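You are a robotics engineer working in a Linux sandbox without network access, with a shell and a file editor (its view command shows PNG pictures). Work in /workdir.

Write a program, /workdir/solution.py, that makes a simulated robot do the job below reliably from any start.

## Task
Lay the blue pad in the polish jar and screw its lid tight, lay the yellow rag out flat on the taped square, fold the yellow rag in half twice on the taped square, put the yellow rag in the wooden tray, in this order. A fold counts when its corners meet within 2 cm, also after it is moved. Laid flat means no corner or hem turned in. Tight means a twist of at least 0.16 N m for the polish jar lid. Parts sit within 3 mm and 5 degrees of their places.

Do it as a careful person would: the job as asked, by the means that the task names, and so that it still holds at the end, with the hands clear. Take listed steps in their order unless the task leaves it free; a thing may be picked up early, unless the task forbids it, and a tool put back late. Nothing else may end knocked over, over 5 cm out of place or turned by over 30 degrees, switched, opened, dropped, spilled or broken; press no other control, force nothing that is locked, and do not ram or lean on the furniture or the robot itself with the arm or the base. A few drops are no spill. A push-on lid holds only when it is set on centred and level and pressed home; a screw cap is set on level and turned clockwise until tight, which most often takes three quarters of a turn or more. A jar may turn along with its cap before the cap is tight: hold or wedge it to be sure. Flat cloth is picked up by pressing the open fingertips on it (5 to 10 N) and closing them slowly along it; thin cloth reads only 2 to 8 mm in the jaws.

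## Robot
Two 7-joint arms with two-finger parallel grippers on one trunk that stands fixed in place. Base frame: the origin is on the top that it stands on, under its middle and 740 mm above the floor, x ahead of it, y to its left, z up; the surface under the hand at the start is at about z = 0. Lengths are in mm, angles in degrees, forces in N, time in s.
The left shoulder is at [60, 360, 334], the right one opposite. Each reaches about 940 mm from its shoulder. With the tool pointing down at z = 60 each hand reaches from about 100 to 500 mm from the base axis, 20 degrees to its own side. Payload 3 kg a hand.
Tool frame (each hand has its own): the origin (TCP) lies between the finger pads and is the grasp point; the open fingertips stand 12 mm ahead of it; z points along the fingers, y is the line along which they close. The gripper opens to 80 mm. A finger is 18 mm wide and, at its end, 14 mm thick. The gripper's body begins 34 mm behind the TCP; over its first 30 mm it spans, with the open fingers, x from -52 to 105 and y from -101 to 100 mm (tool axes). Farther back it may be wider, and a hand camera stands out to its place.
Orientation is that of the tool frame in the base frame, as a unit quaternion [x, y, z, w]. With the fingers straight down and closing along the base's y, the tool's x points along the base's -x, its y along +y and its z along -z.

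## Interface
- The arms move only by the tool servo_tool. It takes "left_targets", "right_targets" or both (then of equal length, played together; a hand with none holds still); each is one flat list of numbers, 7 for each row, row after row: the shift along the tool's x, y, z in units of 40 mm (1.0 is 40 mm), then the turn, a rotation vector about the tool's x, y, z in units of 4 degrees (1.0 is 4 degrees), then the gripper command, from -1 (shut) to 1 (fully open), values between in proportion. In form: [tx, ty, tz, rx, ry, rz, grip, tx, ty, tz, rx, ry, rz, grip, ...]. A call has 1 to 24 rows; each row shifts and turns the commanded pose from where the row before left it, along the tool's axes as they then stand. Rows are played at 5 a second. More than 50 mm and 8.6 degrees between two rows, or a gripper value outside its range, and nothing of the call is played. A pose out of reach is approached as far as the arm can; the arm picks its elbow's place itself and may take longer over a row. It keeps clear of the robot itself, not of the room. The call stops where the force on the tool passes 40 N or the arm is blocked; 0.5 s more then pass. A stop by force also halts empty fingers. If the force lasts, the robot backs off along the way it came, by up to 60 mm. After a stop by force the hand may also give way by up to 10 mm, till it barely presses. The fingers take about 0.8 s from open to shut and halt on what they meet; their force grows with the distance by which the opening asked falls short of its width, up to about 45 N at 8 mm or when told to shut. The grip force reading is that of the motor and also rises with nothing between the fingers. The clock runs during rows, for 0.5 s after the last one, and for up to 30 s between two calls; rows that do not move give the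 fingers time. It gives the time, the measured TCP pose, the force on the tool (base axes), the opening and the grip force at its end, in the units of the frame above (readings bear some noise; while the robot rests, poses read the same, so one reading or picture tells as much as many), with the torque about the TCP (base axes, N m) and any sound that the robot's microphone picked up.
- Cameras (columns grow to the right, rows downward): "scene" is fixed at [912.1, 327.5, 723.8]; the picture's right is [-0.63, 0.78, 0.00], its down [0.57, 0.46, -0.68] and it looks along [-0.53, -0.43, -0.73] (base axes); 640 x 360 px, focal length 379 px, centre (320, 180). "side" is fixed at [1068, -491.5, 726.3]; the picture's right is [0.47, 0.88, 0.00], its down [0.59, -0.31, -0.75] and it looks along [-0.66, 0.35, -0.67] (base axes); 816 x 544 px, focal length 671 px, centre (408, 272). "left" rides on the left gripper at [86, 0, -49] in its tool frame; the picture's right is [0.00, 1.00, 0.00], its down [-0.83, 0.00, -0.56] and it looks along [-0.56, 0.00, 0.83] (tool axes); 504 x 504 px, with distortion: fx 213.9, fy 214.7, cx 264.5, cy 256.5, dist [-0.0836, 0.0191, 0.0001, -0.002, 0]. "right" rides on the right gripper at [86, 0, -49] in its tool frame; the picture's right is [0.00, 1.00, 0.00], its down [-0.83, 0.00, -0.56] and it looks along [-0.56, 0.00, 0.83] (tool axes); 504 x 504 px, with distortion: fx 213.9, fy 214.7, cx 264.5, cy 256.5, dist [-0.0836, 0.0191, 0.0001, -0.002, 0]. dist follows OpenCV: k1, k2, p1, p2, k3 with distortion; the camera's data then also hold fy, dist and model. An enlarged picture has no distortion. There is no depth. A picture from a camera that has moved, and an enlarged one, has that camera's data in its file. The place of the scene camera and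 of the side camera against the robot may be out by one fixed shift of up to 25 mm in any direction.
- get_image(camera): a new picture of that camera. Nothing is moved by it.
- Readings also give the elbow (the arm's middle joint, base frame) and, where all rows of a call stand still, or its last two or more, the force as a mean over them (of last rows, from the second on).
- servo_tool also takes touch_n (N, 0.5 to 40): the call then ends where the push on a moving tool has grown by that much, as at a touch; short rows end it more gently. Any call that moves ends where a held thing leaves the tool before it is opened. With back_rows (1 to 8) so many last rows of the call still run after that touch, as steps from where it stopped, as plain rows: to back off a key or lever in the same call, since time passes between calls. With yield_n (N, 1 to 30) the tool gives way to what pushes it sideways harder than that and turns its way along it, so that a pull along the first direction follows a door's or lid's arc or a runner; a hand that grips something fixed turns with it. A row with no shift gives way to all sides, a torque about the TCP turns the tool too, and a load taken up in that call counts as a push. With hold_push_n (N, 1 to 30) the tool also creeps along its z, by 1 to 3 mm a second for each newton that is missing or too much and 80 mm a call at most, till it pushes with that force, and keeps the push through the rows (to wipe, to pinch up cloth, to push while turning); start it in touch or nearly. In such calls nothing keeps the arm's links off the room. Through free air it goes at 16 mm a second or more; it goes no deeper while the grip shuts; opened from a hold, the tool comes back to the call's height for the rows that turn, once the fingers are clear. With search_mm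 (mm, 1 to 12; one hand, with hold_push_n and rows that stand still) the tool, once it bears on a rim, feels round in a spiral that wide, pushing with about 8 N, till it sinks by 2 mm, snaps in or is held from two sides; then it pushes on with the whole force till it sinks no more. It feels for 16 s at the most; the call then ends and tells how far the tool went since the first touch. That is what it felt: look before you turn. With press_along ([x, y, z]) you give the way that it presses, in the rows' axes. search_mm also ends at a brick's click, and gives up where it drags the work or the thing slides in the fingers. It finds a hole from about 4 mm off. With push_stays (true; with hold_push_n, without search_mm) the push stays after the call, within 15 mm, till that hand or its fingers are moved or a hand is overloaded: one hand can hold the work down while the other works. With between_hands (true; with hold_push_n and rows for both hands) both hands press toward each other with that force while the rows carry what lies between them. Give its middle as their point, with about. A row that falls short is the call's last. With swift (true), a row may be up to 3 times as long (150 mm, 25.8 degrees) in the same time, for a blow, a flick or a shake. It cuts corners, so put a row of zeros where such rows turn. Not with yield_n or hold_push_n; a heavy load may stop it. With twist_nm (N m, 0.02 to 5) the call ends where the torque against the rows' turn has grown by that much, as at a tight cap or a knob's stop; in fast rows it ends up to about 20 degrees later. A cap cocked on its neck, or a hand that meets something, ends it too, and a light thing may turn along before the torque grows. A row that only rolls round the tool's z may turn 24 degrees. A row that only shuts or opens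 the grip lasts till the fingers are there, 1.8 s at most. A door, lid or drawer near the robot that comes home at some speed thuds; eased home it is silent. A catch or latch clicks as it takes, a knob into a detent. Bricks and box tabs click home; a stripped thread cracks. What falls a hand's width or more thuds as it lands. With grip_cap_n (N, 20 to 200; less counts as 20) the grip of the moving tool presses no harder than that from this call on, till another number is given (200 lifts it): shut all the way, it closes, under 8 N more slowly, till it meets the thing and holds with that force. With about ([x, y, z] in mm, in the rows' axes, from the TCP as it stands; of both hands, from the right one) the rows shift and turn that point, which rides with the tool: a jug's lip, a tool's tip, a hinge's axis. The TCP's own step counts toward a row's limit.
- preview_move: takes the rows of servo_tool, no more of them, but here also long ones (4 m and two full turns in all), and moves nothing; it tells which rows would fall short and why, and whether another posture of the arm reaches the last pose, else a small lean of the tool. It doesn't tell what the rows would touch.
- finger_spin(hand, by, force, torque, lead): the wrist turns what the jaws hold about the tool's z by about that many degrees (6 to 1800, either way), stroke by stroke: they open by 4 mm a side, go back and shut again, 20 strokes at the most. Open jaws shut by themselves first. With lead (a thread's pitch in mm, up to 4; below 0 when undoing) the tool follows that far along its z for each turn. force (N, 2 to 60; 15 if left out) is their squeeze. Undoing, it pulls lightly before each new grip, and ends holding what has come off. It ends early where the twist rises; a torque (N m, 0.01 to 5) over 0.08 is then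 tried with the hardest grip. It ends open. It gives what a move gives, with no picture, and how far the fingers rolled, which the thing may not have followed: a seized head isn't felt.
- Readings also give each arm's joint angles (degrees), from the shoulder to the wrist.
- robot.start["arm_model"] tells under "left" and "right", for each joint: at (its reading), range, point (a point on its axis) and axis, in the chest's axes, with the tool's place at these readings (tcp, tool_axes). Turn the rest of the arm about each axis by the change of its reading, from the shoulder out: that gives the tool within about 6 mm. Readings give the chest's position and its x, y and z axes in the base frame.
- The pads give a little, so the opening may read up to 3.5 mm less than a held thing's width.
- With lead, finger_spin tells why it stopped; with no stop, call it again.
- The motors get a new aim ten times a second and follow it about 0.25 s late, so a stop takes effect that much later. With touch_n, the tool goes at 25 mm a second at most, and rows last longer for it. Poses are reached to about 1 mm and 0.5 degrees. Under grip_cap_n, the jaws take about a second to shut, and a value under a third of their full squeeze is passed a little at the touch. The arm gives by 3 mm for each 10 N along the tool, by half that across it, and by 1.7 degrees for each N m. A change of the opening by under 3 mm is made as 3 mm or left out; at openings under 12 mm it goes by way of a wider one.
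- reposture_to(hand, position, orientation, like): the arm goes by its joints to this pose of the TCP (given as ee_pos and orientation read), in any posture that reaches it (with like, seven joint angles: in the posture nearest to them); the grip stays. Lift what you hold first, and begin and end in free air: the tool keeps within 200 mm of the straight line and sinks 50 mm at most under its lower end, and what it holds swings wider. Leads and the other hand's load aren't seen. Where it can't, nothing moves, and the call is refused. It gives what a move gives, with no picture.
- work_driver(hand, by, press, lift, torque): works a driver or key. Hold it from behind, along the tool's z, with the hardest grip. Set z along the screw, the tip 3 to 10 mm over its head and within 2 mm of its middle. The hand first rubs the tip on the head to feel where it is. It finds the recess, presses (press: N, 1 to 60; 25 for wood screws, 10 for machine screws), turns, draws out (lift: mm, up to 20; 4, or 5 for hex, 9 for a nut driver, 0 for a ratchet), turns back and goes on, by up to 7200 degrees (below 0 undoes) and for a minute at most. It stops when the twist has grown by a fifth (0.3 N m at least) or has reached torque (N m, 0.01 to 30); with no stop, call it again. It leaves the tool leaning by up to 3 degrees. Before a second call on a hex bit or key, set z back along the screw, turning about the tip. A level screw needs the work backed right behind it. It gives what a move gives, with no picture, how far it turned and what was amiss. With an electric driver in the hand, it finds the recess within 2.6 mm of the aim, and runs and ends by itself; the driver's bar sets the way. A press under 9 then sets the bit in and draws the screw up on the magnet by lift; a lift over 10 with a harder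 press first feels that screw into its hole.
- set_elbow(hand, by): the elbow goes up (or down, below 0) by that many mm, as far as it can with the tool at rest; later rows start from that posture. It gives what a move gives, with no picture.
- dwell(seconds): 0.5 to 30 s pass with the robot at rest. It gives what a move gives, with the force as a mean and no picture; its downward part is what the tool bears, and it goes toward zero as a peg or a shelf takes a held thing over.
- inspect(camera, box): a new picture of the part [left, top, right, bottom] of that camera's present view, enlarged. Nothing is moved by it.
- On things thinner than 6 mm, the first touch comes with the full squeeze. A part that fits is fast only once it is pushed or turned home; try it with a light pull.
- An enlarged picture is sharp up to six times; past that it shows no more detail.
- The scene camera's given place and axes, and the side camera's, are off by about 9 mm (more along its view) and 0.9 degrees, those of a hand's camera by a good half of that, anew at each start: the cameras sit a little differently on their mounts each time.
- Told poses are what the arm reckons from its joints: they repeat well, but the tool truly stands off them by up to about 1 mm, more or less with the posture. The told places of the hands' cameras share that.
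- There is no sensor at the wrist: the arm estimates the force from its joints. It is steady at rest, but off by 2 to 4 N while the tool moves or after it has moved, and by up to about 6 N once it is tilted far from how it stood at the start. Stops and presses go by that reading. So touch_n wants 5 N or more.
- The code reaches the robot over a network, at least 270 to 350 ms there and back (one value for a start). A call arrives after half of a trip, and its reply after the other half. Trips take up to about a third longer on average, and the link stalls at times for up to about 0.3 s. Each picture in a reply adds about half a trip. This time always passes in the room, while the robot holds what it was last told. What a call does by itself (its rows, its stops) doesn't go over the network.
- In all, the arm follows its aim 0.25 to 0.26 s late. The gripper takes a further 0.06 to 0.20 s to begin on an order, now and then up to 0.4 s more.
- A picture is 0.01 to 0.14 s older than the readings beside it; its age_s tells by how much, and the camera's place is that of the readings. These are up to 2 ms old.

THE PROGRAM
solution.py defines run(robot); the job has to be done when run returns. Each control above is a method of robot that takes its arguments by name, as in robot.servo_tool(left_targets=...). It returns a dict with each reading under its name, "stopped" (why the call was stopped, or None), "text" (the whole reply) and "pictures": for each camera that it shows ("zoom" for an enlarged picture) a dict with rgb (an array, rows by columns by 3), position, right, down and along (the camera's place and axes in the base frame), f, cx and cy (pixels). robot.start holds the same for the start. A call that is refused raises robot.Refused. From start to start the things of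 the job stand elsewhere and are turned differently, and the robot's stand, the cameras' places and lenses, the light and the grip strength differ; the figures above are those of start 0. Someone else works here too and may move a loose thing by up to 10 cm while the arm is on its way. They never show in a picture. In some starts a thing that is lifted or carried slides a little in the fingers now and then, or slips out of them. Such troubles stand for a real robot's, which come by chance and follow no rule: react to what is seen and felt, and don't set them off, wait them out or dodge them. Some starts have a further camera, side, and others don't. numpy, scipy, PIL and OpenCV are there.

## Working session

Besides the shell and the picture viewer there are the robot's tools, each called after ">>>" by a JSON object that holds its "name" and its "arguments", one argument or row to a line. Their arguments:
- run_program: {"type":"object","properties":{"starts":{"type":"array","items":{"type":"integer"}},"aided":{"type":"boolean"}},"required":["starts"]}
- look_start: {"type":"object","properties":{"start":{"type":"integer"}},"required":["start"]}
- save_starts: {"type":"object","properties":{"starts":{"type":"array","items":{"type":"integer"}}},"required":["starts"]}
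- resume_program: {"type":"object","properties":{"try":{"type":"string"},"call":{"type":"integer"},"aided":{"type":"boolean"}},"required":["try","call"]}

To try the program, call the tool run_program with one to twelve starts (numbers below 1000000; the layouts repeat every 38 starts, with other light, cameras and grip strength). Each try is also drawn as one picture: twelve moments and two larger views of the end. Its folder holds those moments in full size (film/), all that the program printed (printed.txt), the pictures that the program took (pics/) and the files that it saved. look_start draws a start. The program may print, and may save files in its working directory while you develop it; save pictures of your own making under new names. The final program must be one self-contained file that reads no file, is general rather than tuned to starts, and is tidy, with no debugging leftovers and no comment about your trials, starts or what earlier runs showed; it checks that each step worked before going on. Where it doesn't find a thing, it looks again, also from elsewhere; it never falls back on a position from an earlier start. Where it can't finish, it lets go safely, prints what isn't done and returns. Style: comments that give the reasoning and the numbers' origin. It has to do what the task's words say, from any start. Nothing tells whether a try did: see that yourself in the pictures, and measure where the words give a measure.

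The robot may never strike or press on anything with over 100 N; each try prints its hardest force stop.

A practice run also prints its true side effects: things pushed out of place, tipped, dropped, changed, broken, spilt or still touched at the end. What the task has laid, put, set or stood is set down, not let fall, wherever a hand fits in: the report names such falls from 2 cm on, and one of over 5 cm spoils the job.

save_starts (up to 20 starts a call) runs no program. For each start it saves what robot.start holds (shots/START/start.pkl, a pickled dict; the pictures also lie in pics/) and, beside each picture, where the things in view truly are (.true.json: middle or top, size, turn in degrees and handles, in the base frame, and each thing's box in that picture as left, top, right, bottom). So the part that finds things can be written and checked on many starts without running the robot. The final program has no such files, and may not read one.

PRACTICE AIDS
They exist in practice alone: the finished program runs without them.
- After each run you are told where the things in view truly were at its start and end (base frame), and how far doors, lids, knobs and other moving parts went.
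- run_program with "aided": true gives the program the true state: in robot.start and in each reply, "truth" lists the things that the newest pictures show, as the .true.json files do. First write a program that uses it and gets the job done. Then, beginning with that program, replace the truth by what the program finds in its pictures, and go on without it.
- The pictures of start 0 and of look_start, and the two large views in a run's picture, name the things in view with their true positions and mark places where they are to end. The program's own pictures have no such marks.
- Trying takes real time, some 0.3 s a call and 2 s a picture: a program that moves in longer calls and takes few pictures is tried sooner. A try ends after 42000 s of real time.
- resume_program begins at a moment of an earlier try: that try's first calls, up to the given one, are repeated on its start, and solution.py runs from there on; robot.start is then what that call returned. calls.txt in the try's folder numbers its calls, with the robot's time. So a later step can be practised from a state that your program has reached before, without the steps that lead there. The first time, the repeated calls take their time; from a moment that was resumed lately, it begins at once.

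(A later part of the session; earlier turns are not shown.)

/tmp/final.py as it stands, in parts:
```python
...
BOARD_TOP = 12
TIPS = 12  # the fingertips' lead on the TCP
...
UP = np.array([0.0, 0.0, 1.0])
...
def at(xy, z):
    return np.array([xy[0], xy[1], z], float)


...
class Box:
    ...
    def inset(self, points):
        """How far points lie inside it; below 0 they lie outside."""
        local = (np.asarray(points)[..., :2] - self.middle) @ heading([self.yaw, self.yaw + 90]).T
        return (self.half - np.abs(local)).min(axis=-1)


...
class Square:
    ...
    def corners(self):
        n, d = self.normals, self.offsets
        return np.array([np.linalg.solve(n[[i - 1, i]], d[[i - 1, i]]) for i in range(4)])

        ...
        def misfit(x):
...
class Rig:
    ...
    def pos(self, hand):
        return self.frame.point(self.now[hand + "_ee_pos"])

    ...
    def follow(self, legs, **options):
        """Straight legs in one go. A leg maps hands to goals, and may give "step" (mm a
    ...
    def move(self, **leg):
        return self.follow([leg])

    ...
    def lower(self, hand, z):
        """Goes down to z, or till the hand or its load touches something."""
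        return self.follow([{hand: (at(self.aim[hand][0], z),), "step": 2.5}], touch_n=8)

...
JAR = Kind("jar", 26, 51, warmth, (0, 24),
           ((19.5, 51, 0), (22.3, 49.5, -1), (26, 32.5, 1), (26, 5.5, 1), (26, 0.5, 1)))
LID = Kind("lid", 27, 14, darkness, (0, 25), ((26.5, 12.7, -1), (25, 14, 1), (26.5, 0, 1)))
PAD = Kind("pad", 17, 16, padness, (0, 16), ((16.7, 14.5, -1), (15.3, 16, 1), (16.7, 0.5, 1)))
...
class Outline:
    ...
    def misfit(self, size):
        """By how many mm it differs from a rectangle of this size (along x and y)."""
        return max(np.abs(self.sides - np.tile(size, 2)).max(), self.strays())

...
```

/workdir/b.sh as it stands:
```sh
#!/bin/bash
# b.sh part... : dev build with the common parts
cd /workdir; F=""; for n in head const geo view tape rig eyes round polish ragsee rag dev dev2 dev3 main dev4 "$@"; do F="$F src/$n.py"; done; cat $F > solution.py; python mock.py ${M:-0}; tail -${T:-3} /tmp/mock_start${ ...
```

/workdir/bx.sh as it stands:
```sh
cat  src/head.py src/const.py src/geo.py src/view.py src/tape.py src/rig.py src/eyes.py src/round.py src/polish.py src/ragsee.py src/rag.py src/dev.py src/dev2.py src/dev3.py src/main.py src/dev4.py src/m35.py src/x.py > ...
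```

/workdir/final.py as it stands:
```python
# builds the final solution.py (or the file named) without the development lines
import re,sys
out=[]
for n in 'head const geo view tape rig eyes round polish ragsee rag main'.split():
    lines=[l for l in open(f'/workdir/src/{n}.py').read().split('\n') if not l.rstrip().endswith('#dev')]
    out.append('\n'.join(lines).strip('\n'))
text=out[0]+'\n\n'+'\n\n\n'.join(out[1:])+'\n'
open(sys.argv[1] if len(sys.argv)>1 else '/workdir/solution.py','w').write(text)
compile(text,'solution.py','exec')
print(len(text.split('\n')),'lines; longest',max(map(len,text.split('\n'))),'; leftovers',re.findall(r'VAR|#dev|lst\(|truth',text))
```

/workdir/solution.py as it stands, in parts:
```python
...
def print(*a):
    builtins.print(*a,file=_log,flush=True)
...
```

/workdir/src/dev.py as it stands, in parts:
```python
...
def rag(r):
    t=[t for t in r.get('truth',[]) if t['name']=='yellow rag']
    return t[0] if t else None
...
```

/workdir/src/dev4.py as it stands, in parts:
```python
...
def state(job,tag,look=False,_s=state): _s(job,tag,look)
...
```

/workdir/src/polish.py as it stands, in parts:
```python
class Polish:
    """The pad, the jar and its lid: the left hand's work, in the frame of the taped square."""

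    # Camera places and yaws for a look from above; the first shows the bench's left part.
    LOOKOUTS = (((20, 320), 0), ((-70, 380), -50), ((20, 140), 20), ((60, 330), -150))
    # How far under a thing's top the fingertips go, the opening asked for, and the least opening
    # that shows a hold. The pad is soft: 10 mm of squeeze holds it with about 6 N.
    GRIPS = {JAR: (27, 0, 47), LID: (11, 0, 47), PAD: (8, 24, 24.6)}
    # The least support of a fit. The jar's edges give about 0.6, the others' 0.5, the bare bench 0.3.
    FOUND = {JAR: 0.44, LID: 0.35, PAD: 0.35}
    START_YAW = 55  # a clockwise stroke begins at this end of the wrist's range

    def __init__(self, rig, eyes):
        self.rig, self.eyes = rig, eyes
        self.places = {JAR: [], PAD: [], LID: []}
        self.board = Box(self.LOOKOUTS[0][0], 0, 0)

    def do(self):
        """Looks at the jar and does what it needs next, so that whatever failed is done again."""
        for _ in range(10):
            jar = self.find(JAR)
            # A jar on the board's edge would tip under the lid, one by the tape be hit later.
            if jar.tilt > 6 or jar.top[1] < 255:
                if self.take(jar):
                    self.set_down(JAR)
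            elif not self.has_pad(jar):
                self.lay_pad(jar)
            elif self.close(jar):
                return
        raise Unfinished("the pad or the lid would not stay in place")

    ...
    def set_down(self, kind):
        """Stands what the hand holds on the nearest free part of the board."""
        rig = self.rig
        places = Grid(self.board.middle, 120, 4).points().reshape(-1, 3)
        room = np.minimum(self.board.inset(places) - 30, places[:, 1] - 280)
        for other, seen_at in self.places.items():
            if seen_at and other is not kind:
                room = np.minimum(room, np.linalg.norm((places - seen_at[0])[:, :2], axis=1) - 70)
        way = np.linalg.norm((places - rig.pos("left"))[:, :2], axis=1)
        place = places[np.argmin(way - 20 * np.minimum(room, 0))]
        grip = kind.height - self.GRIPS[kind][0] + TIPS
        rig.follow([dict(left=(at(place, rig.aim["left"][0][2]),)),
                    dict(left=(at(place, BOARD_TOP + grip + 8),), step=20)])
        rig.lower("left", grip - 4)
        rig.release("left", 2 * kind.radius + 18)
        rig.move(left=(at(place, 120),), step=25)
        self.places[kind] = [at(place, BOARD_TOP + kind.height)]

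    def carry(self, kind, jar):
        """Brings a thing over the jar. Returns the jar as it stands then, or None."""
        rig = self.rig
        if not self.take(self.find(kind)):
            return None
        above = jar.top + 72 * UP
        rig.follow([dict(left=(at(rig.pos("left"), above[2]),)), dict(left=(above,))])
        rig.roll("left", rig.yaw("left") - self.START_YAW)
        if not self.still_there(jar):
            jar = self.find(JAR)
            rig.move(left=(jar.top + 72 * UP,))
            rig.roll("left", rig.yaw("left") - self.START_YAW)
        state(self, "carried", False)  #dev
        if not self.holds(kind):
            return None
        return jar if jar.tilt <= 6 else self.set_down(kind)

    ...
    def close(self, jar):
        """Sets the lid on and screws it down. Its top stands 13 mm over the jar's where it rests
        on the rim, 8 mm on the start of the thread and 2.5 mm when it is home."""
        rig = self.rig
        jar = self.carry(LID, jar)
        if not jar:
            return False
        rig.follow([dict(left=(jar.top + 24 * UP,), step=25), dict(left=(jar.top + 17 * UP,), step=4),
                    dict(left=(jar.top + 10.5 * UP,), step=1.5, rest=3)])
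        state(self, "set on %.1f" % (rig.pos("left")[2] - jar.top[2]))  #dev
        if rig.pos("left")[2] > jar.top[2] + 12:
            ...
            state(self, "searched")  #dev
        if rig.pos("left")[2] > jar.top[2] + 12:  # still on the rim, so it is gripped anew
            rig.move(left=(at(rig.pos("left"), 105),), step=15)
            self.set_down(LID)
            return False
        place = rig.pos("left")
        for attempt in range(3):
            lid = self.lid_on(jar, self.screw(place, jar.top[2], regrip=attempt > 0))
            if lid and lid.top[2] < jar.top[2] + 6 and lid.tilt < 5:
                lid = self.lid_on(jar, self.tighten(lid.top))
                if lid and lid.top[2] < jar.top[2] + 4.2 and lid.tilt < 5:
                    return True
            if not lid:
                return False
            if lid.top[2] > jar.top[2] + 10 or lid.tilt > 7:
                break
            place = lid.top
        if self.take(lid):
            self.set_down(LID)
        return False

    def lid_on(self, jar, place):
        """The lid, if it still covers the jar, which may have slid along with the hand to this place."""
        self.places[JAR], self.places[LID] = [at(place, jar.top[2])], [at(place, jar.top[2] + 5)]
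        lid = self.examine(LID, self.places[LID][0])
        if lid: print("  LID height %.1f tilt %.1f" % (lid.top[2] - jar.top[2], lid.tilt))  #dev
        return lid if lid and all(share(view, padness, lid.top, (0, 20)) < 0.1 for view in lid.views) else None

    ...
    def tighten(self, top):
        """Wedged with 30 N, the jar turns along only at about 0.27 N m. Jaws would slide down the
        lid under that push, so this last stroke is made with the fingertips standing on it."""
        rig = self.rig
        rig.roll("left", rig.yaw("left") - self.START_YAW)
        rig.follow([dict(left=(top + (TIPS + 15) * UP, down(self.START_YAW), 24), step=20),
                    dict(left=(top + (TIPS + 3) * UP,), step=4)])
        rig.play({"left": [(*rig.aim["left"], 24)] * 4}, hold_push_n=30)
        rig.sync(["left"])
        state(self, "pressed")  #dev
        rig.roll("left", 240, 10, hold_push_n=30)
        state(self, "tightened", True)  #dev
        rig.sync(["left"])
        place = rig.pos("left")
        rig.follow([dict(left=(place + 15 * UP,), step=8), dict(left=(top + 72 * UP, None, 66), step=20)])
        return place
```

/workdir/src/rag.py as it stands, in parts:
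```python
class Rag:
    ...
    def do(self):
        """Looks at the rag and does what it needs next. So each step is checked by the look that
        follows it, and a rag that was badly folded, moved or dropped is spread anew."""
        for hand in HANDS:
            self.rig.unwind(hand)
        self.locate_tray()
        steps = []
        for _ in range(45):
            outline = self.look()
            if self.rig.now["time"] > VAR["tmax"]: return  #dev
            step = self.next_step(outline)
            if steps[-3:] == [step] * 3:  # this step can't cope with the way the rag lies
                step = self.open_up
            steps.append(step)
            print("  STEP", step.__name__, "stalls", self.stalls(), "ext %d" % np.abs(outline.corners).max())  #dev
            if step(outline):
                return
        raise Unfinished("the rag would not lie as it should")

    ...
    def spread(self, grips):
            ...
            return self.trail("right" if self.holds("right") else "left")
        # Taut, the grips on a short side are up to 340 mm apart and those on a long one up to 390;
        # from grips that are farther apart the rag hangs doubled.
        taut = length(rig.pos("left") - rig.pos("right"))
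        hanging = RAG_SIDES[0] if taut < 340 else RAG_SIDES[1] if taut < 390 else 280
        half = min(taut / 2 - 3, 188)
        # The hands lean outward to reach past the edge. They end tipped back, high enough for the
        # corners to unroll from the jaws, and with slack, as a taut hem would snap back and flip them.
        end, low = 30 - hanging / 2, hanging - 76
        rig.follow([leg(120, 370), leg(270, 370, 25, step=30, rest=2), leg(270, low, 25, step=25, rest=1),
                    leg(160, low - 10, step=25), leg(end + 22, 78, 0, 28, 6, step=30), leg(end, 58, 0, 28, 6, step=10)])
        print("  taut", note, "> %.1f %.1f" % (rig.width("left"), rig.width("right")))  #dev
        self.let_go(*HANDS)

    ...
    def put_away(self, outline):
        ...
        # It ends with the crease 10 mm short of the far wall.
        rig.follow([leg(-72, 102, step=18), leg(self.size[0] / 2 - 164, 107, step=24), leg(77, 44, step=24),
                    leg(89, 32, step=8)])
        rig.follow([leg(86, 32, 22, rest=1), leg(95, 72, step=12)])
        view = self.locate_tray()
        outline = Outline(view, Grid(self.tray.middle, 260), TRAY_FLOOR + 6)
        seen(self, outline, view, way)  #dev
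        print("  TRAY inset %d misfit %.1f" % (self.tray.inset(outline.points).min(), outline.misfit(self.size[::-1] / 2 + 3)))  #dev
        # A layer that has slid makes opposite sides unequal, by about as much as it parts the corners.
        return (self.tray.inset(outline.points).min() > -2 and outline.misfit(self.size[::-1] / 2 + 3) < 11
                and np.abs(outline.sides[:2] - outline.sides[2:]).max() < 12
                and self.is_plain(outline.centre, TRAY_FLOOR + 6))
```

View /tmp/a.png

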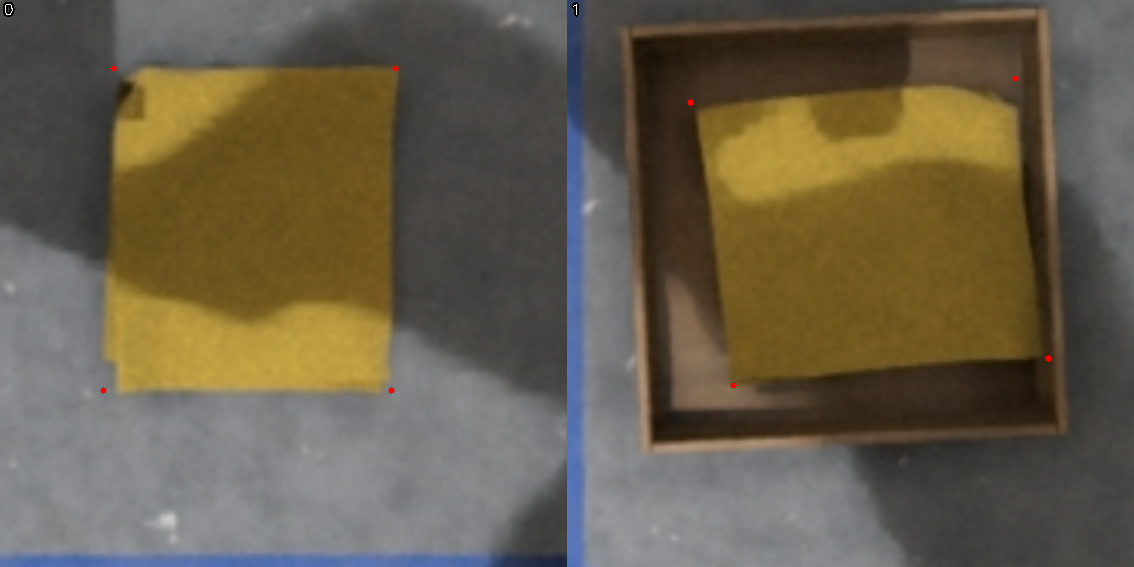

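```bash
cd /workdir && cp -r src old/src53 && python - <<'E'
def sub(f,a,b):
    s=open(f).read(); assert s.count(a)==1,(f,a,s.count(a)); open(f,'w').write(s.replace(a,b))
P='src/polish.py'
sub(P,'''    # The least support of a fit. The jar's edges give about 0.6, the others' 0.5, the bare bench 0.3.
    FOUND = {JAR: 0.44, LID: 0.35, PAD: 0.35}
''','''    # The least support of a fit. The jar's edges give about 0.6, the others' 0.5, the bare bench 0.25.
    FOUND = {JAR: 0.44, LID: 0.32, PAD: 0.32}
    LEVEL = 8  # a fit's tilt is good to 5 degrees; a thing on the board's edge leans by 13 or more
''')
sub(P,'if jar.tilt > 6 or jar.top[1] < 255:','if jar.tilt > self.LEVEL or jar.top[1] < 255:')
sub(P,'return jar if jar.tilt <= 6 else self.set_down(kind)','return jar if jar.tilt <= self.LEVEL else self.set_down(kind)')
sub(P,'''        on the rim, 8 mm on the start of the thread and 2.5 mm when it is home."""''','''        on the rim, 8 mm on the start of the thread and 3 mm when it is home; pictures tell that to 2 mm."""''')
sub(P,'''            if lid and lid.top[2] < jar.top[2] + 6 and lid.tilt < 5:
                lid = self.lid_on(jar, self.tighten(lid.top))
                if lid and lid.top[2] < jar.top[2] + 4.2 and lid.tilt < 5:
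                    return True
            if not lid:
                return False
            if lid.top[2] > jar.top[2] + 10 or lid.tilt > 7:
                break
''','''            if lid and lid.top[2] < jar.top[2] + 6.3 and lid.tilt < self.LEVEL:
                place, is_tight = self.tighten(lid.top)
                lid = self.lid_on(jar, place)
                if lid and is_tight:
                    return True
            if not lid:
                return False
            if lid.top[2] > jar.top[2] + 10:
                break
''')
sub(P,'''        lid under that push, so this last stroke is made with the fingertips standing on it."""''','''        lid under that push, so this last stroke is made with the fingertips standing on it. A lid
        that turned all the way would sink by 2.9 mm. Returns where the hand ends, and whether the
        lid stopped short of half that, which it does when it takes the jar along."""''')
sub(P,'''        state(self, "pressed")  #dev
''','''        state(self, "pressed")  #dev
        before = rig.pos("left")[2]
''')
sub(P,'''dict(left=(top + 72 * UP, None, 66), step=20)])
        return place''','''dict(left=(top + 72 * UP, None, 66), step=20)])
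        return place, before - place[2] < 1.4''')
sub(P,'''        grip = kind.height - self.GRIPS[kind][0] + TIPS
        rig.follow([dict(left=(at(place, rig.aim["left"][0][2]),)),
                    dict(left=(at(place, BOARD_TOP + grip + 8),), step=20)])
        rig.lower("left", grip - 4)
''','''        rig.move(left=(at(place, rig.aim["left"][0][2]),))
        rig.lower("left", kind.height - self.GRIPS[kind][0] + TIPS - 4)
''')
R='src/rag.py'
sub(R,'for _ in range(45):','for _ in range(60):')
sub(R,'end, low = 30 - hanging / 2, hanging - 76','end, low = 23 - hanging / 2, hanging - 76')
sub(R,'''        # A layer that has slid makes opposite sides unequal, by about as much as it parts the corners.
        return (self.tray.inset(outline.points).min() > -2 and outline.misfit(self.size[::-1] / 2 + 3) < 11''','''        # A layer that has slid makes opposite sides unequal, by about as much as it parts the corners.
        # The misfit allows for the rounding where the two creases cross.
        return (self.tray.inset(outline.points).min() > -2 and outline.misfit(self.size[::-1] / 2 + 3) < 14''')
E
grep -h "SEEN.*| Q" -A2 runs/04[6-9]*/log.txt runs/05[13]*/log.txt | grep -v '^--' | awk '/SEEN/{s=$0} /STEP/{if(s) print $2, s; s=""}' | sed -E 's/SEEN t[0-9]+ //; s/u\[.*max/max/; s/z\[.*top/top/' | awk '$1!="put_away" || $8>18' | sort | cut -c1-100; python final.py /tmp/final.py; sed -n '/^class Polish/,/^def yellowness/p' /tmp/final.py | sed -n '95,250p'
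```

```text
open_up [166,191,167,183] s6 A31.6 | Q max 18 top 25
open_up [174,196,172,200] s13 A34.1 | Q max 10 top 32
open_up [179,201,164,187] s6 A33.6 | Q max 19 top 28
open_up [182,203,162,189] s11 A33.9 | Q max 19 top 37
open_up [185,206,161,187] s8 A34.0 | Q max 29 top 34
open_up [191,171,192,168] s10 A32.5 | Q max 32 top 35
open_up [209,188,184,177] s14 A35.7 | Q max 52 top 34
open_up [209,190,189,171] s15 A35.5 | Q max 43 top 31
open_up [210,182,187,179] s15 A35.6 | Q max 38 top 29
open_up [217,188,187,177] s22 A36.2 | Q max 43 top 35
put_away [169,188,176,191] s3 A33.0 | Q max 20 top 19
put_away [171,186,169,189] s3 A32.3 | Q max 25 top 19
put_away [172,187,169,191] s3 A32.7 | Q max 20 top 18
put_away [192,169,191,171] s4 A33.0 | Q max 19 top 23
put_away [193,168,190,170] s3 A32.7 | Q max 19 top 20
put_away [193,169,189,169] s4 A32.6 | Q max 20 top 20
1454 lines; longest 120 ; leftovers []
        around = np.concatenate([ground] + [Grid(places[0], kind.radius, 3).points(places[0][2]).reshape(-1, 3)
                                            for kind, places in self.places.items()
                                            if places and kind is not thing.kind])

        def cost(yaw):
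            x, y, z = ((around - tcp) @ lean @ down(yaw)).T
            fingers = (np.abs(x) < 13) & (np.abs(np.abs(y) - opening / 2 - 8) < 13) & (z < TIPS + 1)
            body = (x > -55) & (x < 108) & (np.abs(y) < 103) & (z < -31)
            # On a leaning thing the camera goes to the high side and the jaws lie level.
            askew = thing.tilt * abs(wrap(yaw - bearing(thing.axis)))
            return 50 * fingers.sum() + 10 * body.sum() + askew / 10 + abs(yaw - self.rig.yaw("left")) / 5

        return lean @ down(min(np.arange(-250, 51, 5), key=cost))

    def take(self, thing):
        """Picks a thing up and holds it level. False, with empty jaws, if that fails."""
        rig = self.rig
        self.places[thing.kind] = []  # if it is missed or lost, it is looked for anew
        depth, squeeze, _ = self.GRIPS[thing.kind]
        opening = 2 * thing.kind.radius + 18
        tcp = thing.top + thing.axis * (TIPS - depth)
        axes, above = self.grip_axes(thing, tcp, opening), tcp + 50 * thing.axis
        if not (rig.follow([dict(left=(at(above, rig.aim["left"][0][2]), axes, opening)), dict(left=(above,))])
                and self.still_there(thing)):
            return False
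        if (rig.move(left=(tcp + (depth + 8) * thing.axis,), step=20)
                and rig.follow([dict(left=(tcp,), step=5)], touch_n=10)):
            rig.move(left=(None, None, squeeze))
        gripped = self.holds(thing.kind)
        if not gripped:
            rig.move(left=(None, None, opening))
        rig.follow([dict(left=(tcp + 15 * thing.axis,), step=8), dict(left=(at(tcp, 105), down(rig.yaw("left"))))])
        return gripped and self.holds(thing.kind)

    def set_down(self, kind):
        """Stands what the hand holds on the nearest free part of the board."""
        rig = self.rig
        places = Grid(self.board.middle, 120, 4).points().reshape(-1, 3)
        room = np.minimum(self.board.inset(places) - 30, places[:, 1] - 280)
        for other, seen_at in self.places.items():
            if seen_at and other is not kind:
                room = np.minimum(room, np.linalg.norm((places - seen_at[0])[:, :2], axis=1) - 70)
        way = np.linalg.norm((places - rig.pos("left"))[:, :2], axis=1)
        place = places[np.argmin(way - 20 * np.minimum(room, 0))]
        rig.move(left=(at(place, rig.aim["left"][0][2]),))
        rig.lower("left", kind.height - self.GRIPS[kind][0] + TIPS - 4)
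        rig.release("left", 2 * kind.radius + 18)
        rig.move(left=(at(place, 120),), step=25)
        self.places[kind] = [at(place, BOARD_TOP + kind.height)]

    def carry(self, kind, jar):
        """Brings a thing over the jar. Returns the jar as it stands then, or None."""
        rig = self.rig
        if not self.take(self.find(kind)):
            return None
        above = jar.top + 72 * UP
        rig.follow([dict(left=(at(rig.pos("left"), above[2]),)), dict(left=(above,))])
        rig.roll("left", rig.yaw("left") - self.START_YAW)
        if not self.still_there(jar):
            jar = self.find(JAR)
            rig.move(left=(jar.top + 72 * UP,))
            rig.roll("left", rig.yaw("left") - self.START_YAW)
        if not self.holds(kind):
            return None
        return jar if jar.tilt <= self.LEVEL else self.set_down(kind)

    def lay_pad(self, jar):
        """The fingers don't fit into the mouth, so they stop 2 mm over the rim, with the pad's
        lower part in it and a few mm left to sink."""
        rig = self.rig
        jar = self.carry(PAD, jar)
        if not jar:
            return
        rig.move(left=(jar.top + 26 * UP,), step=25)
        for _ in range(4):
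            rig.follow([dict(left=(jar.top + (TIPS + 2) * UP,), step=4)], touch_n=10)
            rig.follow([dict(left=(None, None, self.GRIPS[PAD][1])), dict(left=(None, None, 42), rest=2),
                        dict(left=(jar.top + 34 * UP,), step=10)])
            # The soft pad can cling to a finger. It is then lowered and let go once more.
            blue = share(self.eyes.view("left"), padness, rig.pos("left") - 8 * UP, (0, 8))
            if blue < 0.3:
                break
            rig.move(left=(None, None, 2 * PAD.radius - 1))
        rig.move(left=(jar.top + 72 * UP,), step=20)
        self.places[PAD] = [jar.top]

    def close(self, jar):
        """Sets the lid on and screws it down. Its top stands 13 mm over the jar's where it rests
        on the rim, 8 mm on the start of the thread and 3 mm when it is home; pictures tell that to 2 mm."""
        rig = self.rig
        jar = self.carry(LID, jar)
        if not jar:
            return False
        rig.follow([dict(left=(jar.top + 24 * UP,), step=25), dict(left=(jar.top + 17 * UP,), step=4),
                    dict(left=(jar.top + 10.5 * UP,), step=1.5, rest=3)])
        if rig.pos("left")[2] > jar.top[2] + 12:
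            rig.play({"left": [(*rig.aim["left"], 0)] * 3}, hold_push_n=10, search_mm=4)
            rig.sync(["left"])
        if rig.pos("left")[2] > jar.top[2] + 12:  # still on the rim, so it is gripped anew
            rig.move(left=(at(rig.pos("left"), 105),), step=15)
            self.set_down(LID)
            return False
        place = rig.pos("left")
        for attempt in range(3):
            lid = self.lid_on(jar, self.screw(place, jar.top[2], regrip=attempt > 0))
            if lid and lid.top[2] < jar.top[2] + 6.3 and lid.tilt < self.LEVEL:
                place, is_tight = self.tighten(lid.top)
                lid = self.lid_on(jar, place)
                if lid and is_tight:
                    return True
            if not lid:
                return False
            if lid.top[2] > jar.top[2] + 10:
                break
            place = lid.top
        if self.take(lid):
            self.set_down(LID)
        return False

    def lid_on(self, jar, place):
        """The lid, if it still covers the jar, which may have slid along with the hand to this place."""
        self.places[JAR], self.places[LID] = [at(place, jar.top[2])], [at(place, jar.top[2] + 5)]
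        lid = self.examine(LID, self.places[LID][0])
        return lid if lid and all(share(view, padness, lid.top, (0, 20)) < 0.1 for view in lid.views) else None

    def screw(self, place, jar_top, regrip):
        """The thread takes 450 degrees, which two strokes of the wrist cover. No second hand fits
        beside this one to hold the jar, so it is wedged between lid and board."""
        rig = self.rig
        for push in (20, 12):
            if regrip:
                rig.roll("left", rig.yaw("left") - self.START_YAW)
                rig.follow([dict(left=(at(place, max(place[2], jar_top + 4.5)), down(self.START_YAW), 66),
                                 step=15, rest=1), dict(left=(None, None, 0))])
            if not self.holds(LID):
                break
            rig.roll("left", 305, 13, hold_push_n=push, twist_nm=0.45)
            rig.release("left", 66)
            place, regrip = rig.pos("left"), True
        rig.follow([dict(left=(None, None, 66)), dict(left=(at(place, jar_top + 75),), step=20)])
        return place

    def tighten(self, top):
        """Wedged with 30 N, the jar turns along only at about 0.27 N m. Jaws would slide down the
        lid under that push, so this last stroke is made with the fingertips standing on it. A lid
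        that turned all the way would sink by 2.9 mm. Returns where the hand ends, and whether the
        lid stopped short of half that, which it does when it takes the jar along."""
        rig = self.rig
        rig.roll("left", rig.yaw("left") - self.START_YAW)
        rig.follow([dict(left=(top + (TIPS + 15) * UP, down(self.START_YAW), 24), step=20),
                    dict(left=(top + (TIPS + 3) * UP,), step=4)])
        rig.play({"left": [(*rig.aim["left"], 24)] * 4}, hold_push_n=30)
        rig.sync(["left"])
        before = rig.pos("left")[2]
        rig.roll("left", 240, 10, hold_push_n=30)
        rig.sync(["left"])
```

```bash
cd /workdir && ./b.sh m38 && python final.py && (python -m pyflakes solution.py 2>&1 | head -5); grep -n "print(" solution.py; grep -n -i "start\b\|trial\|run " solution.py | grep "#\|\"\"\"" | head; cp solution.py old/final54.py
```

```text
mock ok 199 calls 527 s
  taut 396 F0 w5.0 5.0 > 5.0 5.0
SEEN t525 [332,364,332,364] s1 A121.8 | H far[0,-5] near[0,-5] top 62
END
1454 lines; longest 120 ; leftovers []
python3.13: No module named pyflakes
1452:        print("Not done: %s. Reason: %s" % ("; ".join(undone), why))
155:    """A raster on the table: rows run along x, columns along y."""
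830:        on the rim, 8 mm on the start of the thread and 3 mm when it is home; pictures tell that to 2 mm."""
934:        # right, far) each run from the corner of that number.
```

>>> {"name": "run_program", "arguments": {
  "starts": [300,301,302,303,304,305,306,307,308,309,310,311]
}}

```text
start 300: the program ran to its end; ended at 466 s after 193 calls; force stops 0; side effects: none; picture: runs/054_start300/film.png
truly, at the start (base frame, mm): polish jar middle [465.0, 153.0, 38.0], turned -179.0 degrees; blue polish pad middle [641.0, 123.0, 20.0], turned -37.0 degrees; polish jar lid middle [662.0, 200.0, 14.0], turned 50.0 degrees; yellow rag middle [472.0, -135.0, 19.0], its own corners [[579.0, -167.0, 1.0], [546.0, -86.0, 1.0], [496.0, -42.0, 24.0], [334.0, -226.0, 2.0]], 29% lying open; taped square top [480.0, -140.0, 0.0], turned 90.0 degrees; wooden tray top [560.0, -496.0, 6.0], turned 83.0 degrees; polish board middle [545.0, 155.0, 6.0], turned -179.0 degrees; wooden tray middle [560.0, -496.0, 20.0], turned 83.0 degrees
truly, at the end (base frame, mm): polish jar middle [463.0, 156.0, 38.0], turned 135.0 degrees; blue polish pad middle [462.0, 156.0, 53.0], turned -176.0 degrees; polish jar lid middle [463.0, 156.0, 60.0], turned -73.0 degrees; yellow rag middle [551.0, -505.0, 10.0], its own corners [[484.0, -403.0, 13.0], [484.0, -405.0, 17.0], [479.0, -412.0, 11.0], [486.0, -405.0, 10.0]], 26% lying open; taped square top [480.0, -140.0, 0.0], turned 90.0 degrees; wooden tray top [560.0, -497.0, 6.0], turned 84.0 degrees; wooden tray middle [560.0, -497.0, 20.0], turned 84.0 degrees; polish board middle [546.0, 155.0, 6.0], turned -179.0 degrees

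start 301: the program ran to its end; ended at 633 s after 285 calls; force stops 0; side effects: none; picture: runs/054_start301/film.png
truly, at the start (base frame, mm): polish jar middle [468.0, 154.0, 38.0], turned 175.0 degrees; blue polish pad middle [548.0, 147.0, 20.0], turned 175.0 degrees; polish jar lid middle [652.0, 112.0, 17.0], turned -39.0 degrees; yellow rag middle [472.0, -135.0, 19.0], its own corners [[579.0, -167.0, 1.0], [546.0, -86.0, 1.0], [496.0, -42.0, 24.0], [334.0, -226.0, 2.0]], 29% lying open; taped square top [480.0, -140.0, 0.0], turned 90.0 degrees; wooden tray top [497.0, -493.0, 6.0], turned 85.0 degrees; polish board middle [548.0, 147.0, 6.0], turned 175.0 degrees; wooden tray middle [497.0, -493.0, 20.0], turned 85.0 degrees
truly, at the end (base frame, mm): polish jar middle [468.0, 153.0, 38.0], turned 137.0 degrees; blue polish pad middle [469.0, 152.0, 53.0], turned 42.0 degrees; polish jar lid middle [468.0, 153.0, 60.0], turned -74.0 degrees; yellow rag middle [490.0, -511.0, 10.0], its own corners [[416.0, -424.0, 7.0], [421.0, -414.0, 7.0], [418.0, -410.0, 9.0], [420.0, -413.0, 11.0]], 26% lying open; taped square top [480.0, -140.0, 0.0], turned 90.0 degrees; wooden tray top [496.0, -497.0, 6.0], turned 84.0 degrees; wooden tray middle [496.0, -497.0, 20.0], turned 84.0 degrees; polish board middle [548.0, 147.0, 6.0], turned 175.0 degrees

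start 302: the program ran to its end; ended at 444 s after 190 calls; force stops 0; side effects: none; picture: runs/054_start302/film.png
truly, at the start (base frame, mm): polish jar middle [444.0, 168.0, 38.0], turned 173.0 degrees; blue polish pad middle [523.0, 158.0, 20.0], turned 173.0 degrees; polish jar lid middle [644.0, 131.0, 17.0], turned 31.0 degrees; yellow rag middle [472.0, -135.0, 19.0], its own corners [[579.0, -167.0, 1.0], [546.0, -86.0, 1.0], [496.0, -42.0, 24.0], [334.0, -226.0, 2.0]], 29% lying open; taped square top [480.0, -140.0, 0.0], turned 90.0 degrees; wooden tray top [468.0, -499.0, 6.0], turned 88.0 degrees; polish board middle [523.0, 158.0, 6.0], turned 173.0 degrees; wooden tray middle [468.0, -499.0, 20.0], turned 88.0 degrees
truly, at the end (base frame, mm): polish jar middle [445.0, 169.0, 38.0], turned 130.0 degrees; blue polish pad middle [444.0, 170.0, 53.0], turned 15.0 degrees; polish jar lid middle [445.0, 169.0, 60.0], turned -36.0 degrees; yellow rag middle [465.0, -512.0, 10.0], its own corners [[391.0, -423.0, 7.0], [400.0, -418.0, 9.0], [391.0, -414.0, 10.0], [390.0, -416.0, 12.0]], 26% lying open; taped square top [480.0, -140.0, 0.0], turned 90.0 degrees; wooden tray top [468.0, -501.0, 6.0], turned 88.0 degrees; polish board middle [524.0, 158.0, 6.0], turned 173.0 degrees; wooden tray middle [468.0, -501.0, 20.0], turned 88.0 degrees

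start 303: the program ran to its end; ended at 492 s after 196 calls; force stops 0; side effects: none; picture: runs/054_start303/film.png
truly, at the start (base frame, mm): polish jar middle [485.0, 113.0, 38.0], turned 177.0 degrees; blue polish pad middle [565.0, 108.0, 20.0], turned 177.0 degrees; polish jar lid middle [665.0, 104.0, 19.0], turned 39.0 degrees; yellow rag middle [472.0, -185.0, 19.0], its own corners [[579.0, -217.0, 1.0], [546.0, -136.0, 1.0], [496.0, -92.0, 24.0], [334.0, -276.0, 2.0]], 29% lying open; taped square top [480.0, -190.0, 0.0], turned 90.0 degrees; wooden tray top [467.0, -553.0, 6.0], turned 85.0 degrees; polish board middle [565.0, 108.0, 6.0], turned 177.0 degrees; wooden tray middle [467.0, -553.0, 20.0], turned 85.0 degrees
truly, at the end (base frame, mm): polish jar middle [489.0, 112.0, 38.0], turned -140.0 degrees; blue polish pad middle [490.0, 112.0, 53.0], turned 123.0 degrees; polish jar lid middle [489.0, 112.0, 60.0], turned 5.0 degrees; yellow rag middle [461.0, -562.0, 10.0], its own corners [[390.0, -463.0, 13.0], [392.0, -464.0, 19.0], [386.0, -472.0, 10.0], [393.0, -466.0, 10.0]], 26% lying open; taped square top [480.0, -190.0, 0.0], turned 90.0 degrees; wooden tray top [467.0, -553.0, 6.0], turned 85.0 degrees; wooden tray middle [467.0, -553.0, 20.0], turned 85.0 degrees; polish board middle [566.0, 108.0, 6.0], turned 176.0 degrees

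start 304: the program ran to its end; ended at 447 s after 189 calls; force stops 0; side effects: none; picture: runs/054_start304/film.png
truly, at the start (base frame, mm): polish jar middle [467.0, 188.0, 38.0], turned 161.0 degrees; blue polish pad middle [542.0, 163.0, 20.0], turned 161.0 degrees; polish jar lid middle [649.0, 168.0, 16.0], turned 90.0 degrees; yellow rag middle [472.0, -135.0, 19.0], its own corners [[579.0, -167.0, 1.0], [546.0, -86.0, 1.0], [496.0, -42.0, 24.0], [334.0, -226.0, 2.0]], 29% lying open; taped square top [480.0, -140.0, 0.0], turned 90.0 degrees; wooden tray top [545.0, -499.0, 6.0], turned 83.0 degrees; polish board middle [542.0, 163.0, 6.0], turned 161.0 degrees; wooden tray middle [545.0, -499.0, 20.0], turned 83.0 degrees
truly, at the end (base frame, mm): polish jar middle [468.0, 188.0, 38.0], turned 115.0 degrees; blue polish pad middle [468.0, 188.0, 53.0], turned 10.0 degrees; polish jar lid middle [468.0, 188.0, 60.0], turned -30.0 degrees; yellow rag middle [539.0, -509.0, 10.0], its own corners [[468.0, -408.0, 12.0], [469.0, -410.0, 15.0], [469.0, -418.0, 7.0], [473.0, -410.0, 7.0]], 26% lying open; taped square top [480.0, -140.0, 0.0], turned 90.0 degrees; wooden tray top [545.0, -500.0, 6.0], turned 83.0 degrees; wooden tray middle [545.0, -500.0, 20.0], turned 83.0 degrees; polish board middle [543.0, 162.0, 6.0], turned 161.0 degrees

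start 305: the program ran to its end; ended at 449 s after 193 calls; force stops 0; side effects: none; picture: runs/054_start305/film.png
truly, at the start (base frame, mm): polish jar middle [427.0, 193.0, 38.0], turned 164.0 degrees; blue polish pad middle [635.0, 179.0, 15.0], turned 50.0 degrees; polish jar lid middle [605.0, 108.0, 15.0], turned 114.0 degrees; yellow rag middle [472.0, -135.0, 19.0], its own corners [[579.0, -167.0, 1.0], [546.0, -86.0, 1.0], [496.0, -42.0, 24.0], [334.0, -226.0, 2.0]], 29% lying open; taped square top [480.0, -140.0, 0.0], turned 90.0 degrees; wooden tray top [479.0, -508.0, 6.0], turned 102.0 degrees; polish board middle [504.0, 171.0, 6.0], turned 164.0 degrees; wooden tray middle [479.0, -508.0, 20.0], turned 102.0 degrees
truly, at the end (base frame, mm): polish jar middle [427.0, 196.0, 38.0], turned 123.0 degrees; blue polish pad middle [427.0, 195.0, 53.0], turned 64.0 degrees; polish jar lid middle [427.0, 196.0, 60.0], turned 91.0 degrees; yellow rag middle [478.0, -524.0, 10.0], its own corners [[381.0, -451.0, 10.0], [382.0, -453.0, 18.0], [381.0, -459.0, 9.0], [386.0, -451.0, 9.0]], 26% lying open; taped square top [480.0, -140.0, 0.0], turned 90.0 degrees; wooden tray top [479.0, -510.0, 6.0], turned 102.0 degrees; polish board middle [504.0, 170.0, 6.0], turned 164.0 degrees; wooden tray middle [479.0, -510.0, 20.0], turned 102.0 degrees

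start 306: the program ran to its end; ended at 659 s after 253 calls; force stops 1, the hardest at 40 N; side effects: none; picture: runs/054_start306/film.png
truly, at the start (base frame, mm): polish jar middle [461.0, 175.0, 38.0], turned 174.0 degrees; blue polish pad middle [541.0, 166.0, 20.0], turned 174.0 degrees; polish jar lid middle [622.0, 178.0, 19.0], turned -51.0 degrees; yellow rag middle [472.0, -135.0, 19.0], its own corners [[579.0, -167.0, 1.0], [546.0, -86.0, 1.0], [496.0, -42.0, 24.0], [334.0, -226.0, 2.0]], 29% lying open; taped square top [480.0, -140.0, 0.0], turned 90.0 degrees; wooden tray top [473.0, -491.0, 6.0], turned 90.0 degrees; polish board middle [541.0, 166.0, 6.0], turned 174.0 degrees; wooden tray middle [473.0, -491.0, 20.0], turned 90.0 degrees
truly, at the end (base frame, mm): polish jar middle [461.0, 175.0, 38.0], turned 134.0 degrees; blue polish pad middle [462.0, 175.0, 53.0], turned 12.0 degrees; polish jar lid middle [461.0, 175.0, 60.0], turned -154.0 degrees; yellow rag middle [473.0, -505.0, 10.0], its own corners [[392.0, -419.0, 7.0], [399.0, -412.0, 8.0], [396.0, -410.0, 11.0], [395.0, -414.0, 12.0]], 27% lying open; taped square top [480.0, -140.0, 0.0], turned 90.0 degrees; wooden tray top [473.0, -494.0, 6.0], turned 90.0 degrees; wooden tray middle [473.0, -494.0, 20.0], turned 90.0 degrees; polish board middle [541.0, 166.0, 6.0], turned 173.0 degrees

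start 307: the program ran to its end; ended at 472 s after 194 calls; force stops 0; side effects: none; picture: runs/054_start307/film.png
truly, at the start (base frame, mm): polish jar middle [451.0, 167.0, 38.0], turned 174.0 degrees; blue polish pad middle [530.0, 159.0, 20.0], turned 174.0 degrees; polish jar lid middle [632.0, 188.0, 16.0], turned -35.0 degrees; yellow rag middle [472.0, -135.0, 19.0], its own corners [[579.0, -167.0, 1.0], [546.0, -86.0, 1.0], [496.0, -42.0, 24.0], [334.0, -226.0, 2.0]], 29% lying open; taped square top [480.0, -140.0, 0.0], turned 90.0 degrees; wooden tray top [524.0, -503.0, 6.0], turned 92.0 degrees; polish board middle [530.0, 159.0, 6.0], turned 174.0 degrees; wooden tray middle [524.0, -503.0, 20.0], turned 92.0 degrees
truly, at the end (base frame, mm): polish jar middle [450.0, 168.0, 38.0], turned 135.0 degrees; blue polish pad middle [451.0, 168.0, 53.0], turned 17.0 degrees; polish jar lid middle [450.0, 168.0, 60.0], turned -163.0 degrees; yellow rag middle [520.0, -521.0, 10.0], its own corners [[434.0, -440.0, 7.0], [441.0, -438.0, 9.0], [438.0, -433.0, 14.0], [440.0, -437.0, 15.0]], 26% lying open; taped square top [480.0, -140.0, 0.0], turned 90.0 degrees; wooden tray top [525.0, -507.0, 6.0], turned 92.0 degrees; wooden tray middle [525.0, -507.0, 20.0], turned 92.0 degrees; polish board middle [531.0, 158.0, 6.0], turned 173.0 degrees

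start 308: the program ran to its end; ended at 593 s after 247 calls; force stops 0; side effects: none; picture: runs/054_start308/film.png
truly, at the start (base frame, mm): polish jar middle [424.0, 187.0, 38.0], turned 173.0 degrees; blue polish pad middle [504.0, 177.0, 20.0], turned 173.0 degrees; polish jar lid middle [605.0, 199.0, 17.0], turned -16.0 degrees; yellow rag middle [472.0, -135.0, 19.0], its own corners [[579.0, -167.0, 1.0], [546.0, -86.0, 1.0], [496.0, -42.0, 24.0], [334.0, -226.0, 2.0]], 29% lying open; taped square top [480.0, -140.0, 0.0], turned 90.0 degrees; wooden tray top [534.0, -507.0, 6.0], turned 85.0 degrees; polish board middle [504.0, 177.0, 6.0], turned 173.0 degrees; wooden tray middle [534.0, -507.0, 20.0], turned 85.0 degrees
truly, at the end (base frame, mm): polish jar middle [424.0, 186.0, 38.0], turned 133.0 degrees; blue polish pad middle [425.0, 188.0, 53.0], turned 12.0 degrees; polish jar lid middle [424.0, 186.0, 60.0], turned -135.0 degrees; yellow rag middle [526.0, -516.0, 10.0], its own corners [[450.0, -429.0, 7.0], [458.0, -424.0, 9.0], [452.0, -419.0, 12.0], [453.0, -421.0, 14.0]], 26% lying open; taped square top [480.0, -140.0, 0.0], turned 90.0 degrees; wooden tray top [534.0, -507.0, 6.0], turned 85.0 degrees; polish board middle [504.0, 177.0, 6.0], turned 173.0 degrees; wooden tray middle [534.0, -507.0, 20.0], turned 85.0 degrees

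start 309: the program ran to its end; ended at 494 s after 219 calls; force stops 0; side effects: none; picture: runs/054_start309/film.png
truly, at the start (base frame, mm): polish jar middle [460.0, 180.0, 38.0], turned 164.0 degrees; blue polish pad middle [537.0, 157.0, 20.0], turned 164.0 degrees; polish jar lid middle [650.0, 158.0, 15.0], turned -65.0 degrees; yellow rag middle [472.0, -135.0, 19.0], its own corners [[579.0, -167.0, 1.0], [546.0, -86.0, 1.0], [496.0, -42.0, 24.0], [334.0, -226.0, 2.0]], 29% lying open; taped square top [480.0, -140.0, 0.0], turned 90.0 degrees; wooden tray top [474.0, -490.0, 6.0], turned 93.0 degrees; wooden tray middle [474.0, -490.0, 20.0], turned 93.0 degrees; polish board middle [537.0, 157.0, 6.0], turned 164.0 degrees
truly, at the end (base frame, mm): polish jar middle [460.0, 179.0, 38.0], turned 119.0 degrees; blue polish pad middle [460.0, 179.0, 53.0], turned 2.0 degrees; polish jar lid middle [460.0, 179.0, 60.0], turned 100.0 degrees; yellow rag middle [472.0, -508.0, 10.0], its own corners [[387.0, -419.0, 11.0], [392.0, -419.0, 14.0], [386.0, -430.0, 10.0], [392.0, -422.0, 9.0]], 26% lying open; taped square top [480.0, -140.0, 0.0], turned 90.0 degrees; wooden tray top [474.0, -495.0, 6.0], turned 93.0 degrees; wooden tray middle [474.0, -495.0, 20.0], turned 93.0 degrees; polish board middle [537.0, 157.0, 6.0], turned 163.0 degrees

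start 310: the program ran to its end; ended at 615 s after 254 calls; force stops 0; side effects: none; picture: runs/054_start310/film.png
truly, at the start (base frame, mm): polish jar middle [465.0, 148.0, 38.0], turned -163.0 degrees; blue polish pad middle [541.0, 171.0, 20.0], turned -163.0 degrees; polish jar lid middle [646.0, 196.0, 19.0], turned 62.0 degrees; yellow rag middle [472.0, -135.0, 19.0], its own corners [[579.0, -167.0, 1.0], [546.0, -86.0, 1.0], [496.0, -42.0, 24.0], [334.0, -226.0, 2.0]], 29% lying open; taped square top [480.0, -140.0, 0.0], turned 90.0 degrees; wooden tray top [526.0, -499.0, 6.0], turned 98.0 degrees; polish board middle [541.0, 171.0, 6.0], turned -163.0 degrees; wooden tray middle [526.0, -499.0, 20.0], turned 98.0 degrees
truly, at the end (base frame, mm): polish jar middle [463.0, 144.0, 38.0], turned 155.0 degrees; blue polish pad middle [464.0, 144.0, 53.0], turned 13.0 degrees; polish jar lid middle [463.0, 144.0, 60.0], turned -63.0 degrees; yellow rag middle [524.0, -517.0, 10.0], its own corners [[429.0, -439.0, 13.0], [430.0, -441.0, 22.0], [429.0, -450.0, 9.0], [434.0, -441.0, 8.0]], 26% lying open; taped square top [480.0, -140.0, 0.0], turned 90.0 degrees; wooden tray top [527.0, -502.0, 6.0], turned 99.0 degrees; wooden tray middle [527.0, -502.0, 20.0], turned 99.0 degrees; polish board middle [541.0, 171.0, 6.0], turned -163.0 degrees

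start 311: the program ran to its end; ended at 487 s after 202 calls; force stops 0; side effects: none; picture: runs/054_start311/film.png
truly, at the start (base frame, mm): polish jar middle [433.0, 179.0, 38.0], turned 180.0 degrees; blue polish pad middle [513.0, 178.0, 20.0], turned 180.0 degrees; polish jar lid middle [633.0, 178.0, 18.0], turned -163.0 degrees; yellow rag middle [472.0, -135.0, 19.0], its own corners [[579.0, -167.0, 1.0], [546.0, -86.0, 1.0], [496.0, -42.0, 24.0], [334.0, -226.0, 2.0]], 29% lying open; taped square top [480.0, -140.0, 0.0], turned 90.0 degrees; wooden tray top [570.0, -493.0, 6.0], turned 87.0 degrees; polish board middle [513.0, 178.0, 6.0], turned 180.0 degrees; wooden tray middle [570.0, -493.0, 20.0], turned 87.0 degrees
truly, at the end (base frame, mm): polish jar middle [434.0, 179.0, 38.0], turned 136.0 degrees; blue polish pad middle [434.0, 179.0, 53.0], turned 141.0 degrees; polish jar lid middle [434.0, 179.0, 60.0], turned 119.0 degrees; yellow rag middle [564.0, -504.0, 10.0], its own corners [[487.0, -416.0, 7.0], [499.0, -411.0, 9.0], [491.0, -405.0, 9.0], [493.0, -408.0, 12.0]], 26% lying open; taped square top [480.0, -140.0, 0.0], turned 90.0 degrees; wooden tray top [570.0, -494.0, 6.0], turned 87.0 degrees; polish board middle [513.0, 178.0, 6.0], turned 180.0 degrees; wooden tray middle [570.0, -494.0, 20.0], turned 87.0 degrees
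```

```bash
cd /workdir; cmp solution.py old/final54.py && echo same; for s in $(seq 300 311); do echo -n "$s printed:[$(cat runs/054_start$s/printed.txt | head -3)] pics:$(ls runs/054_start$s/pics/*.png | wc -l); "; done; echo; python - <<'E'
import numpy as np
C={300:[[484,-403,13],[484,-405,17],[479,-412,11],[486,-405,10]],301:[[416,-424,7],[421,-414,7],[418,-410,9],[420,-413,11]],302:[[391,-423,7],[400,-418,9],[391,-414,10],[390,-416,12]],303:[[390,-463,13],[392,-464,19],[386,-472,10],[393,-466,10]],304:[[468,-408,12],[469,-410,15],[469,-418,7],[473,-410,7]],305:[[381,-451,10],[382,-453,18],[381,-459,9],[386,-451,9]],306:[[392,-419,7],[399,-412,8],[396,-410,11],[395,-414,12]],307:[[434,-440,7],[441,-438,9],[438,-433,14],[440,-437,15]],308:[[450,-429,7],[458,-424,9],[452,-419,12],[453,-421,14]],309:[[387,-419,11],[392,-419,14],[386,-430,10],[392,-422,9]],310:[[429,-439,13],[430,-441,22],[429,-450,9],[434,-441,8]],311:[[487,-416,7],[499,-411,9],[491,-405,9],[493,-408,12]]}
for k,c in C.items():
    c=np.array(c,float); print(k,round(np.linalg.norm(c[:,None]-c[None],axis=-1).max(),1),end='; ')
E
ls runs/054_start301/pics | head -100 | tr '\n' ' '; head -30 runs/054_start301/calls.txt | cut -c1-160
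```

```text
same
300 printed:[] pics:53; 301 printed:[] pics:75; 302 printed:[] pics:53; 303 printed:[] pics:53; 304 printed:[] pics:53; 305 printed:[] pics:53; 306 printed:[] pics:57; 307 printed:[] pics:53; 308 printed:[] pics:67; 309 printed:[] pics:63; 310 printed:[] pics:61; 311 printed:[] pics:54; 
300 10.5; 301 14.3; 302 10.6; 303 13.5; 304 11.3; 305 10.9; 306 10.6; 307 10.7; 308 11.4; 309 13.2; 310 15.8; 311 13.2; 000_left.json 000_left.png 000_right.json 000_right.png 000_scene.json 000_scene.png 000_side.json 000_side.png 002_left.json 002_left.png 003_right.json 003_right.png 006_left.json 006_left.png 007_right.json 007_right.png 009_left.json 009_left.png 010_right.json 010_right.png 015_left.json 015_left.png 018_zoom.json 018_zoom.png 021_zoom.json 021_zoom.png 023_zoom.json 023_zoom.png 025_zoom.json 025_zoom.png 028_zoom.json 028_zoom.png 030_zoom.json 030_zoom.png 032_zoom.json 032_zoom.png 035_zoom.json 035_zoom.png 037_zoom.json 037_zoom.png 047_zoom.json 047_zoom.png 049_zoom.json 049_zoom.png 052_zoom.json 052_zoom.png 054_zoom.json 054_zoom.png 058_left.json 058_left.png 062_zoom.json 062_zoom.png 064_zoom.json 064_zoom.png 066_zoom.json 066_zoom.png 069_zoom.json 069_zoom.png 071_zoom.json 071_zoom.png 080_zoom.json 080_zoom.png 082_zoom.json 082_zoom.png 085_zoom.json 085_zoom.png 087_zoom.json 087_zoom.png 090_left.json 090_left.png 093_zoom.json 093_zoom.png 096_zoom.json 096_zoom.png 098_zoom.json 098_zoom.png 100_zoom.json 100_zoom.png 103_zoom.json 103_zoom.png 111_zoom.json 111_zoom.png 116_left.json 116_left.png 119_zoom.json 119_zoom.png 121_zoom.json 121_zoom.png 123_zoom.json 123_zoom.png 126_zoom.json 126_zoom.png 128_zoom.json 128_zoom.png 130_zoom.json 130_zoom.png 133_zoom.json 133_zoom.png 135_zoom.json 135_zoom.png 1 1.7 s servo_tool
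2 2.0 s get_image
3 2.4 s get_image
4 5.6 s servo_tool
5 5.9 s get_image
6 6.3 s get_image
7 9.3 s servo_tool
8 9.6 s get_image
9 10.0 s get_image
10 14.0 s servo_tool
11 19.2 s servo_tool
12 19.5 s get_image
13 21.6 s servo_tool
14 23.0 s servo_tool
15 23.3 s inspect
16 25.2 s servo_tool
17 25.5 s inspect
18 27.5 s servo_tool
19 27.8 s inspect
20 29.7 s servo_tool
21 30.0 s inspect
22 35.7 s servo_tool
23 36.1 s inspect
24 38.0 s servo_tool
25 38.3 s inspect
26 40.4 s servo_tool
27 40.7 s inspect
28 42.6 s servo_tool
29 42.9 s inspect
30 46.5 s servo_tool
```

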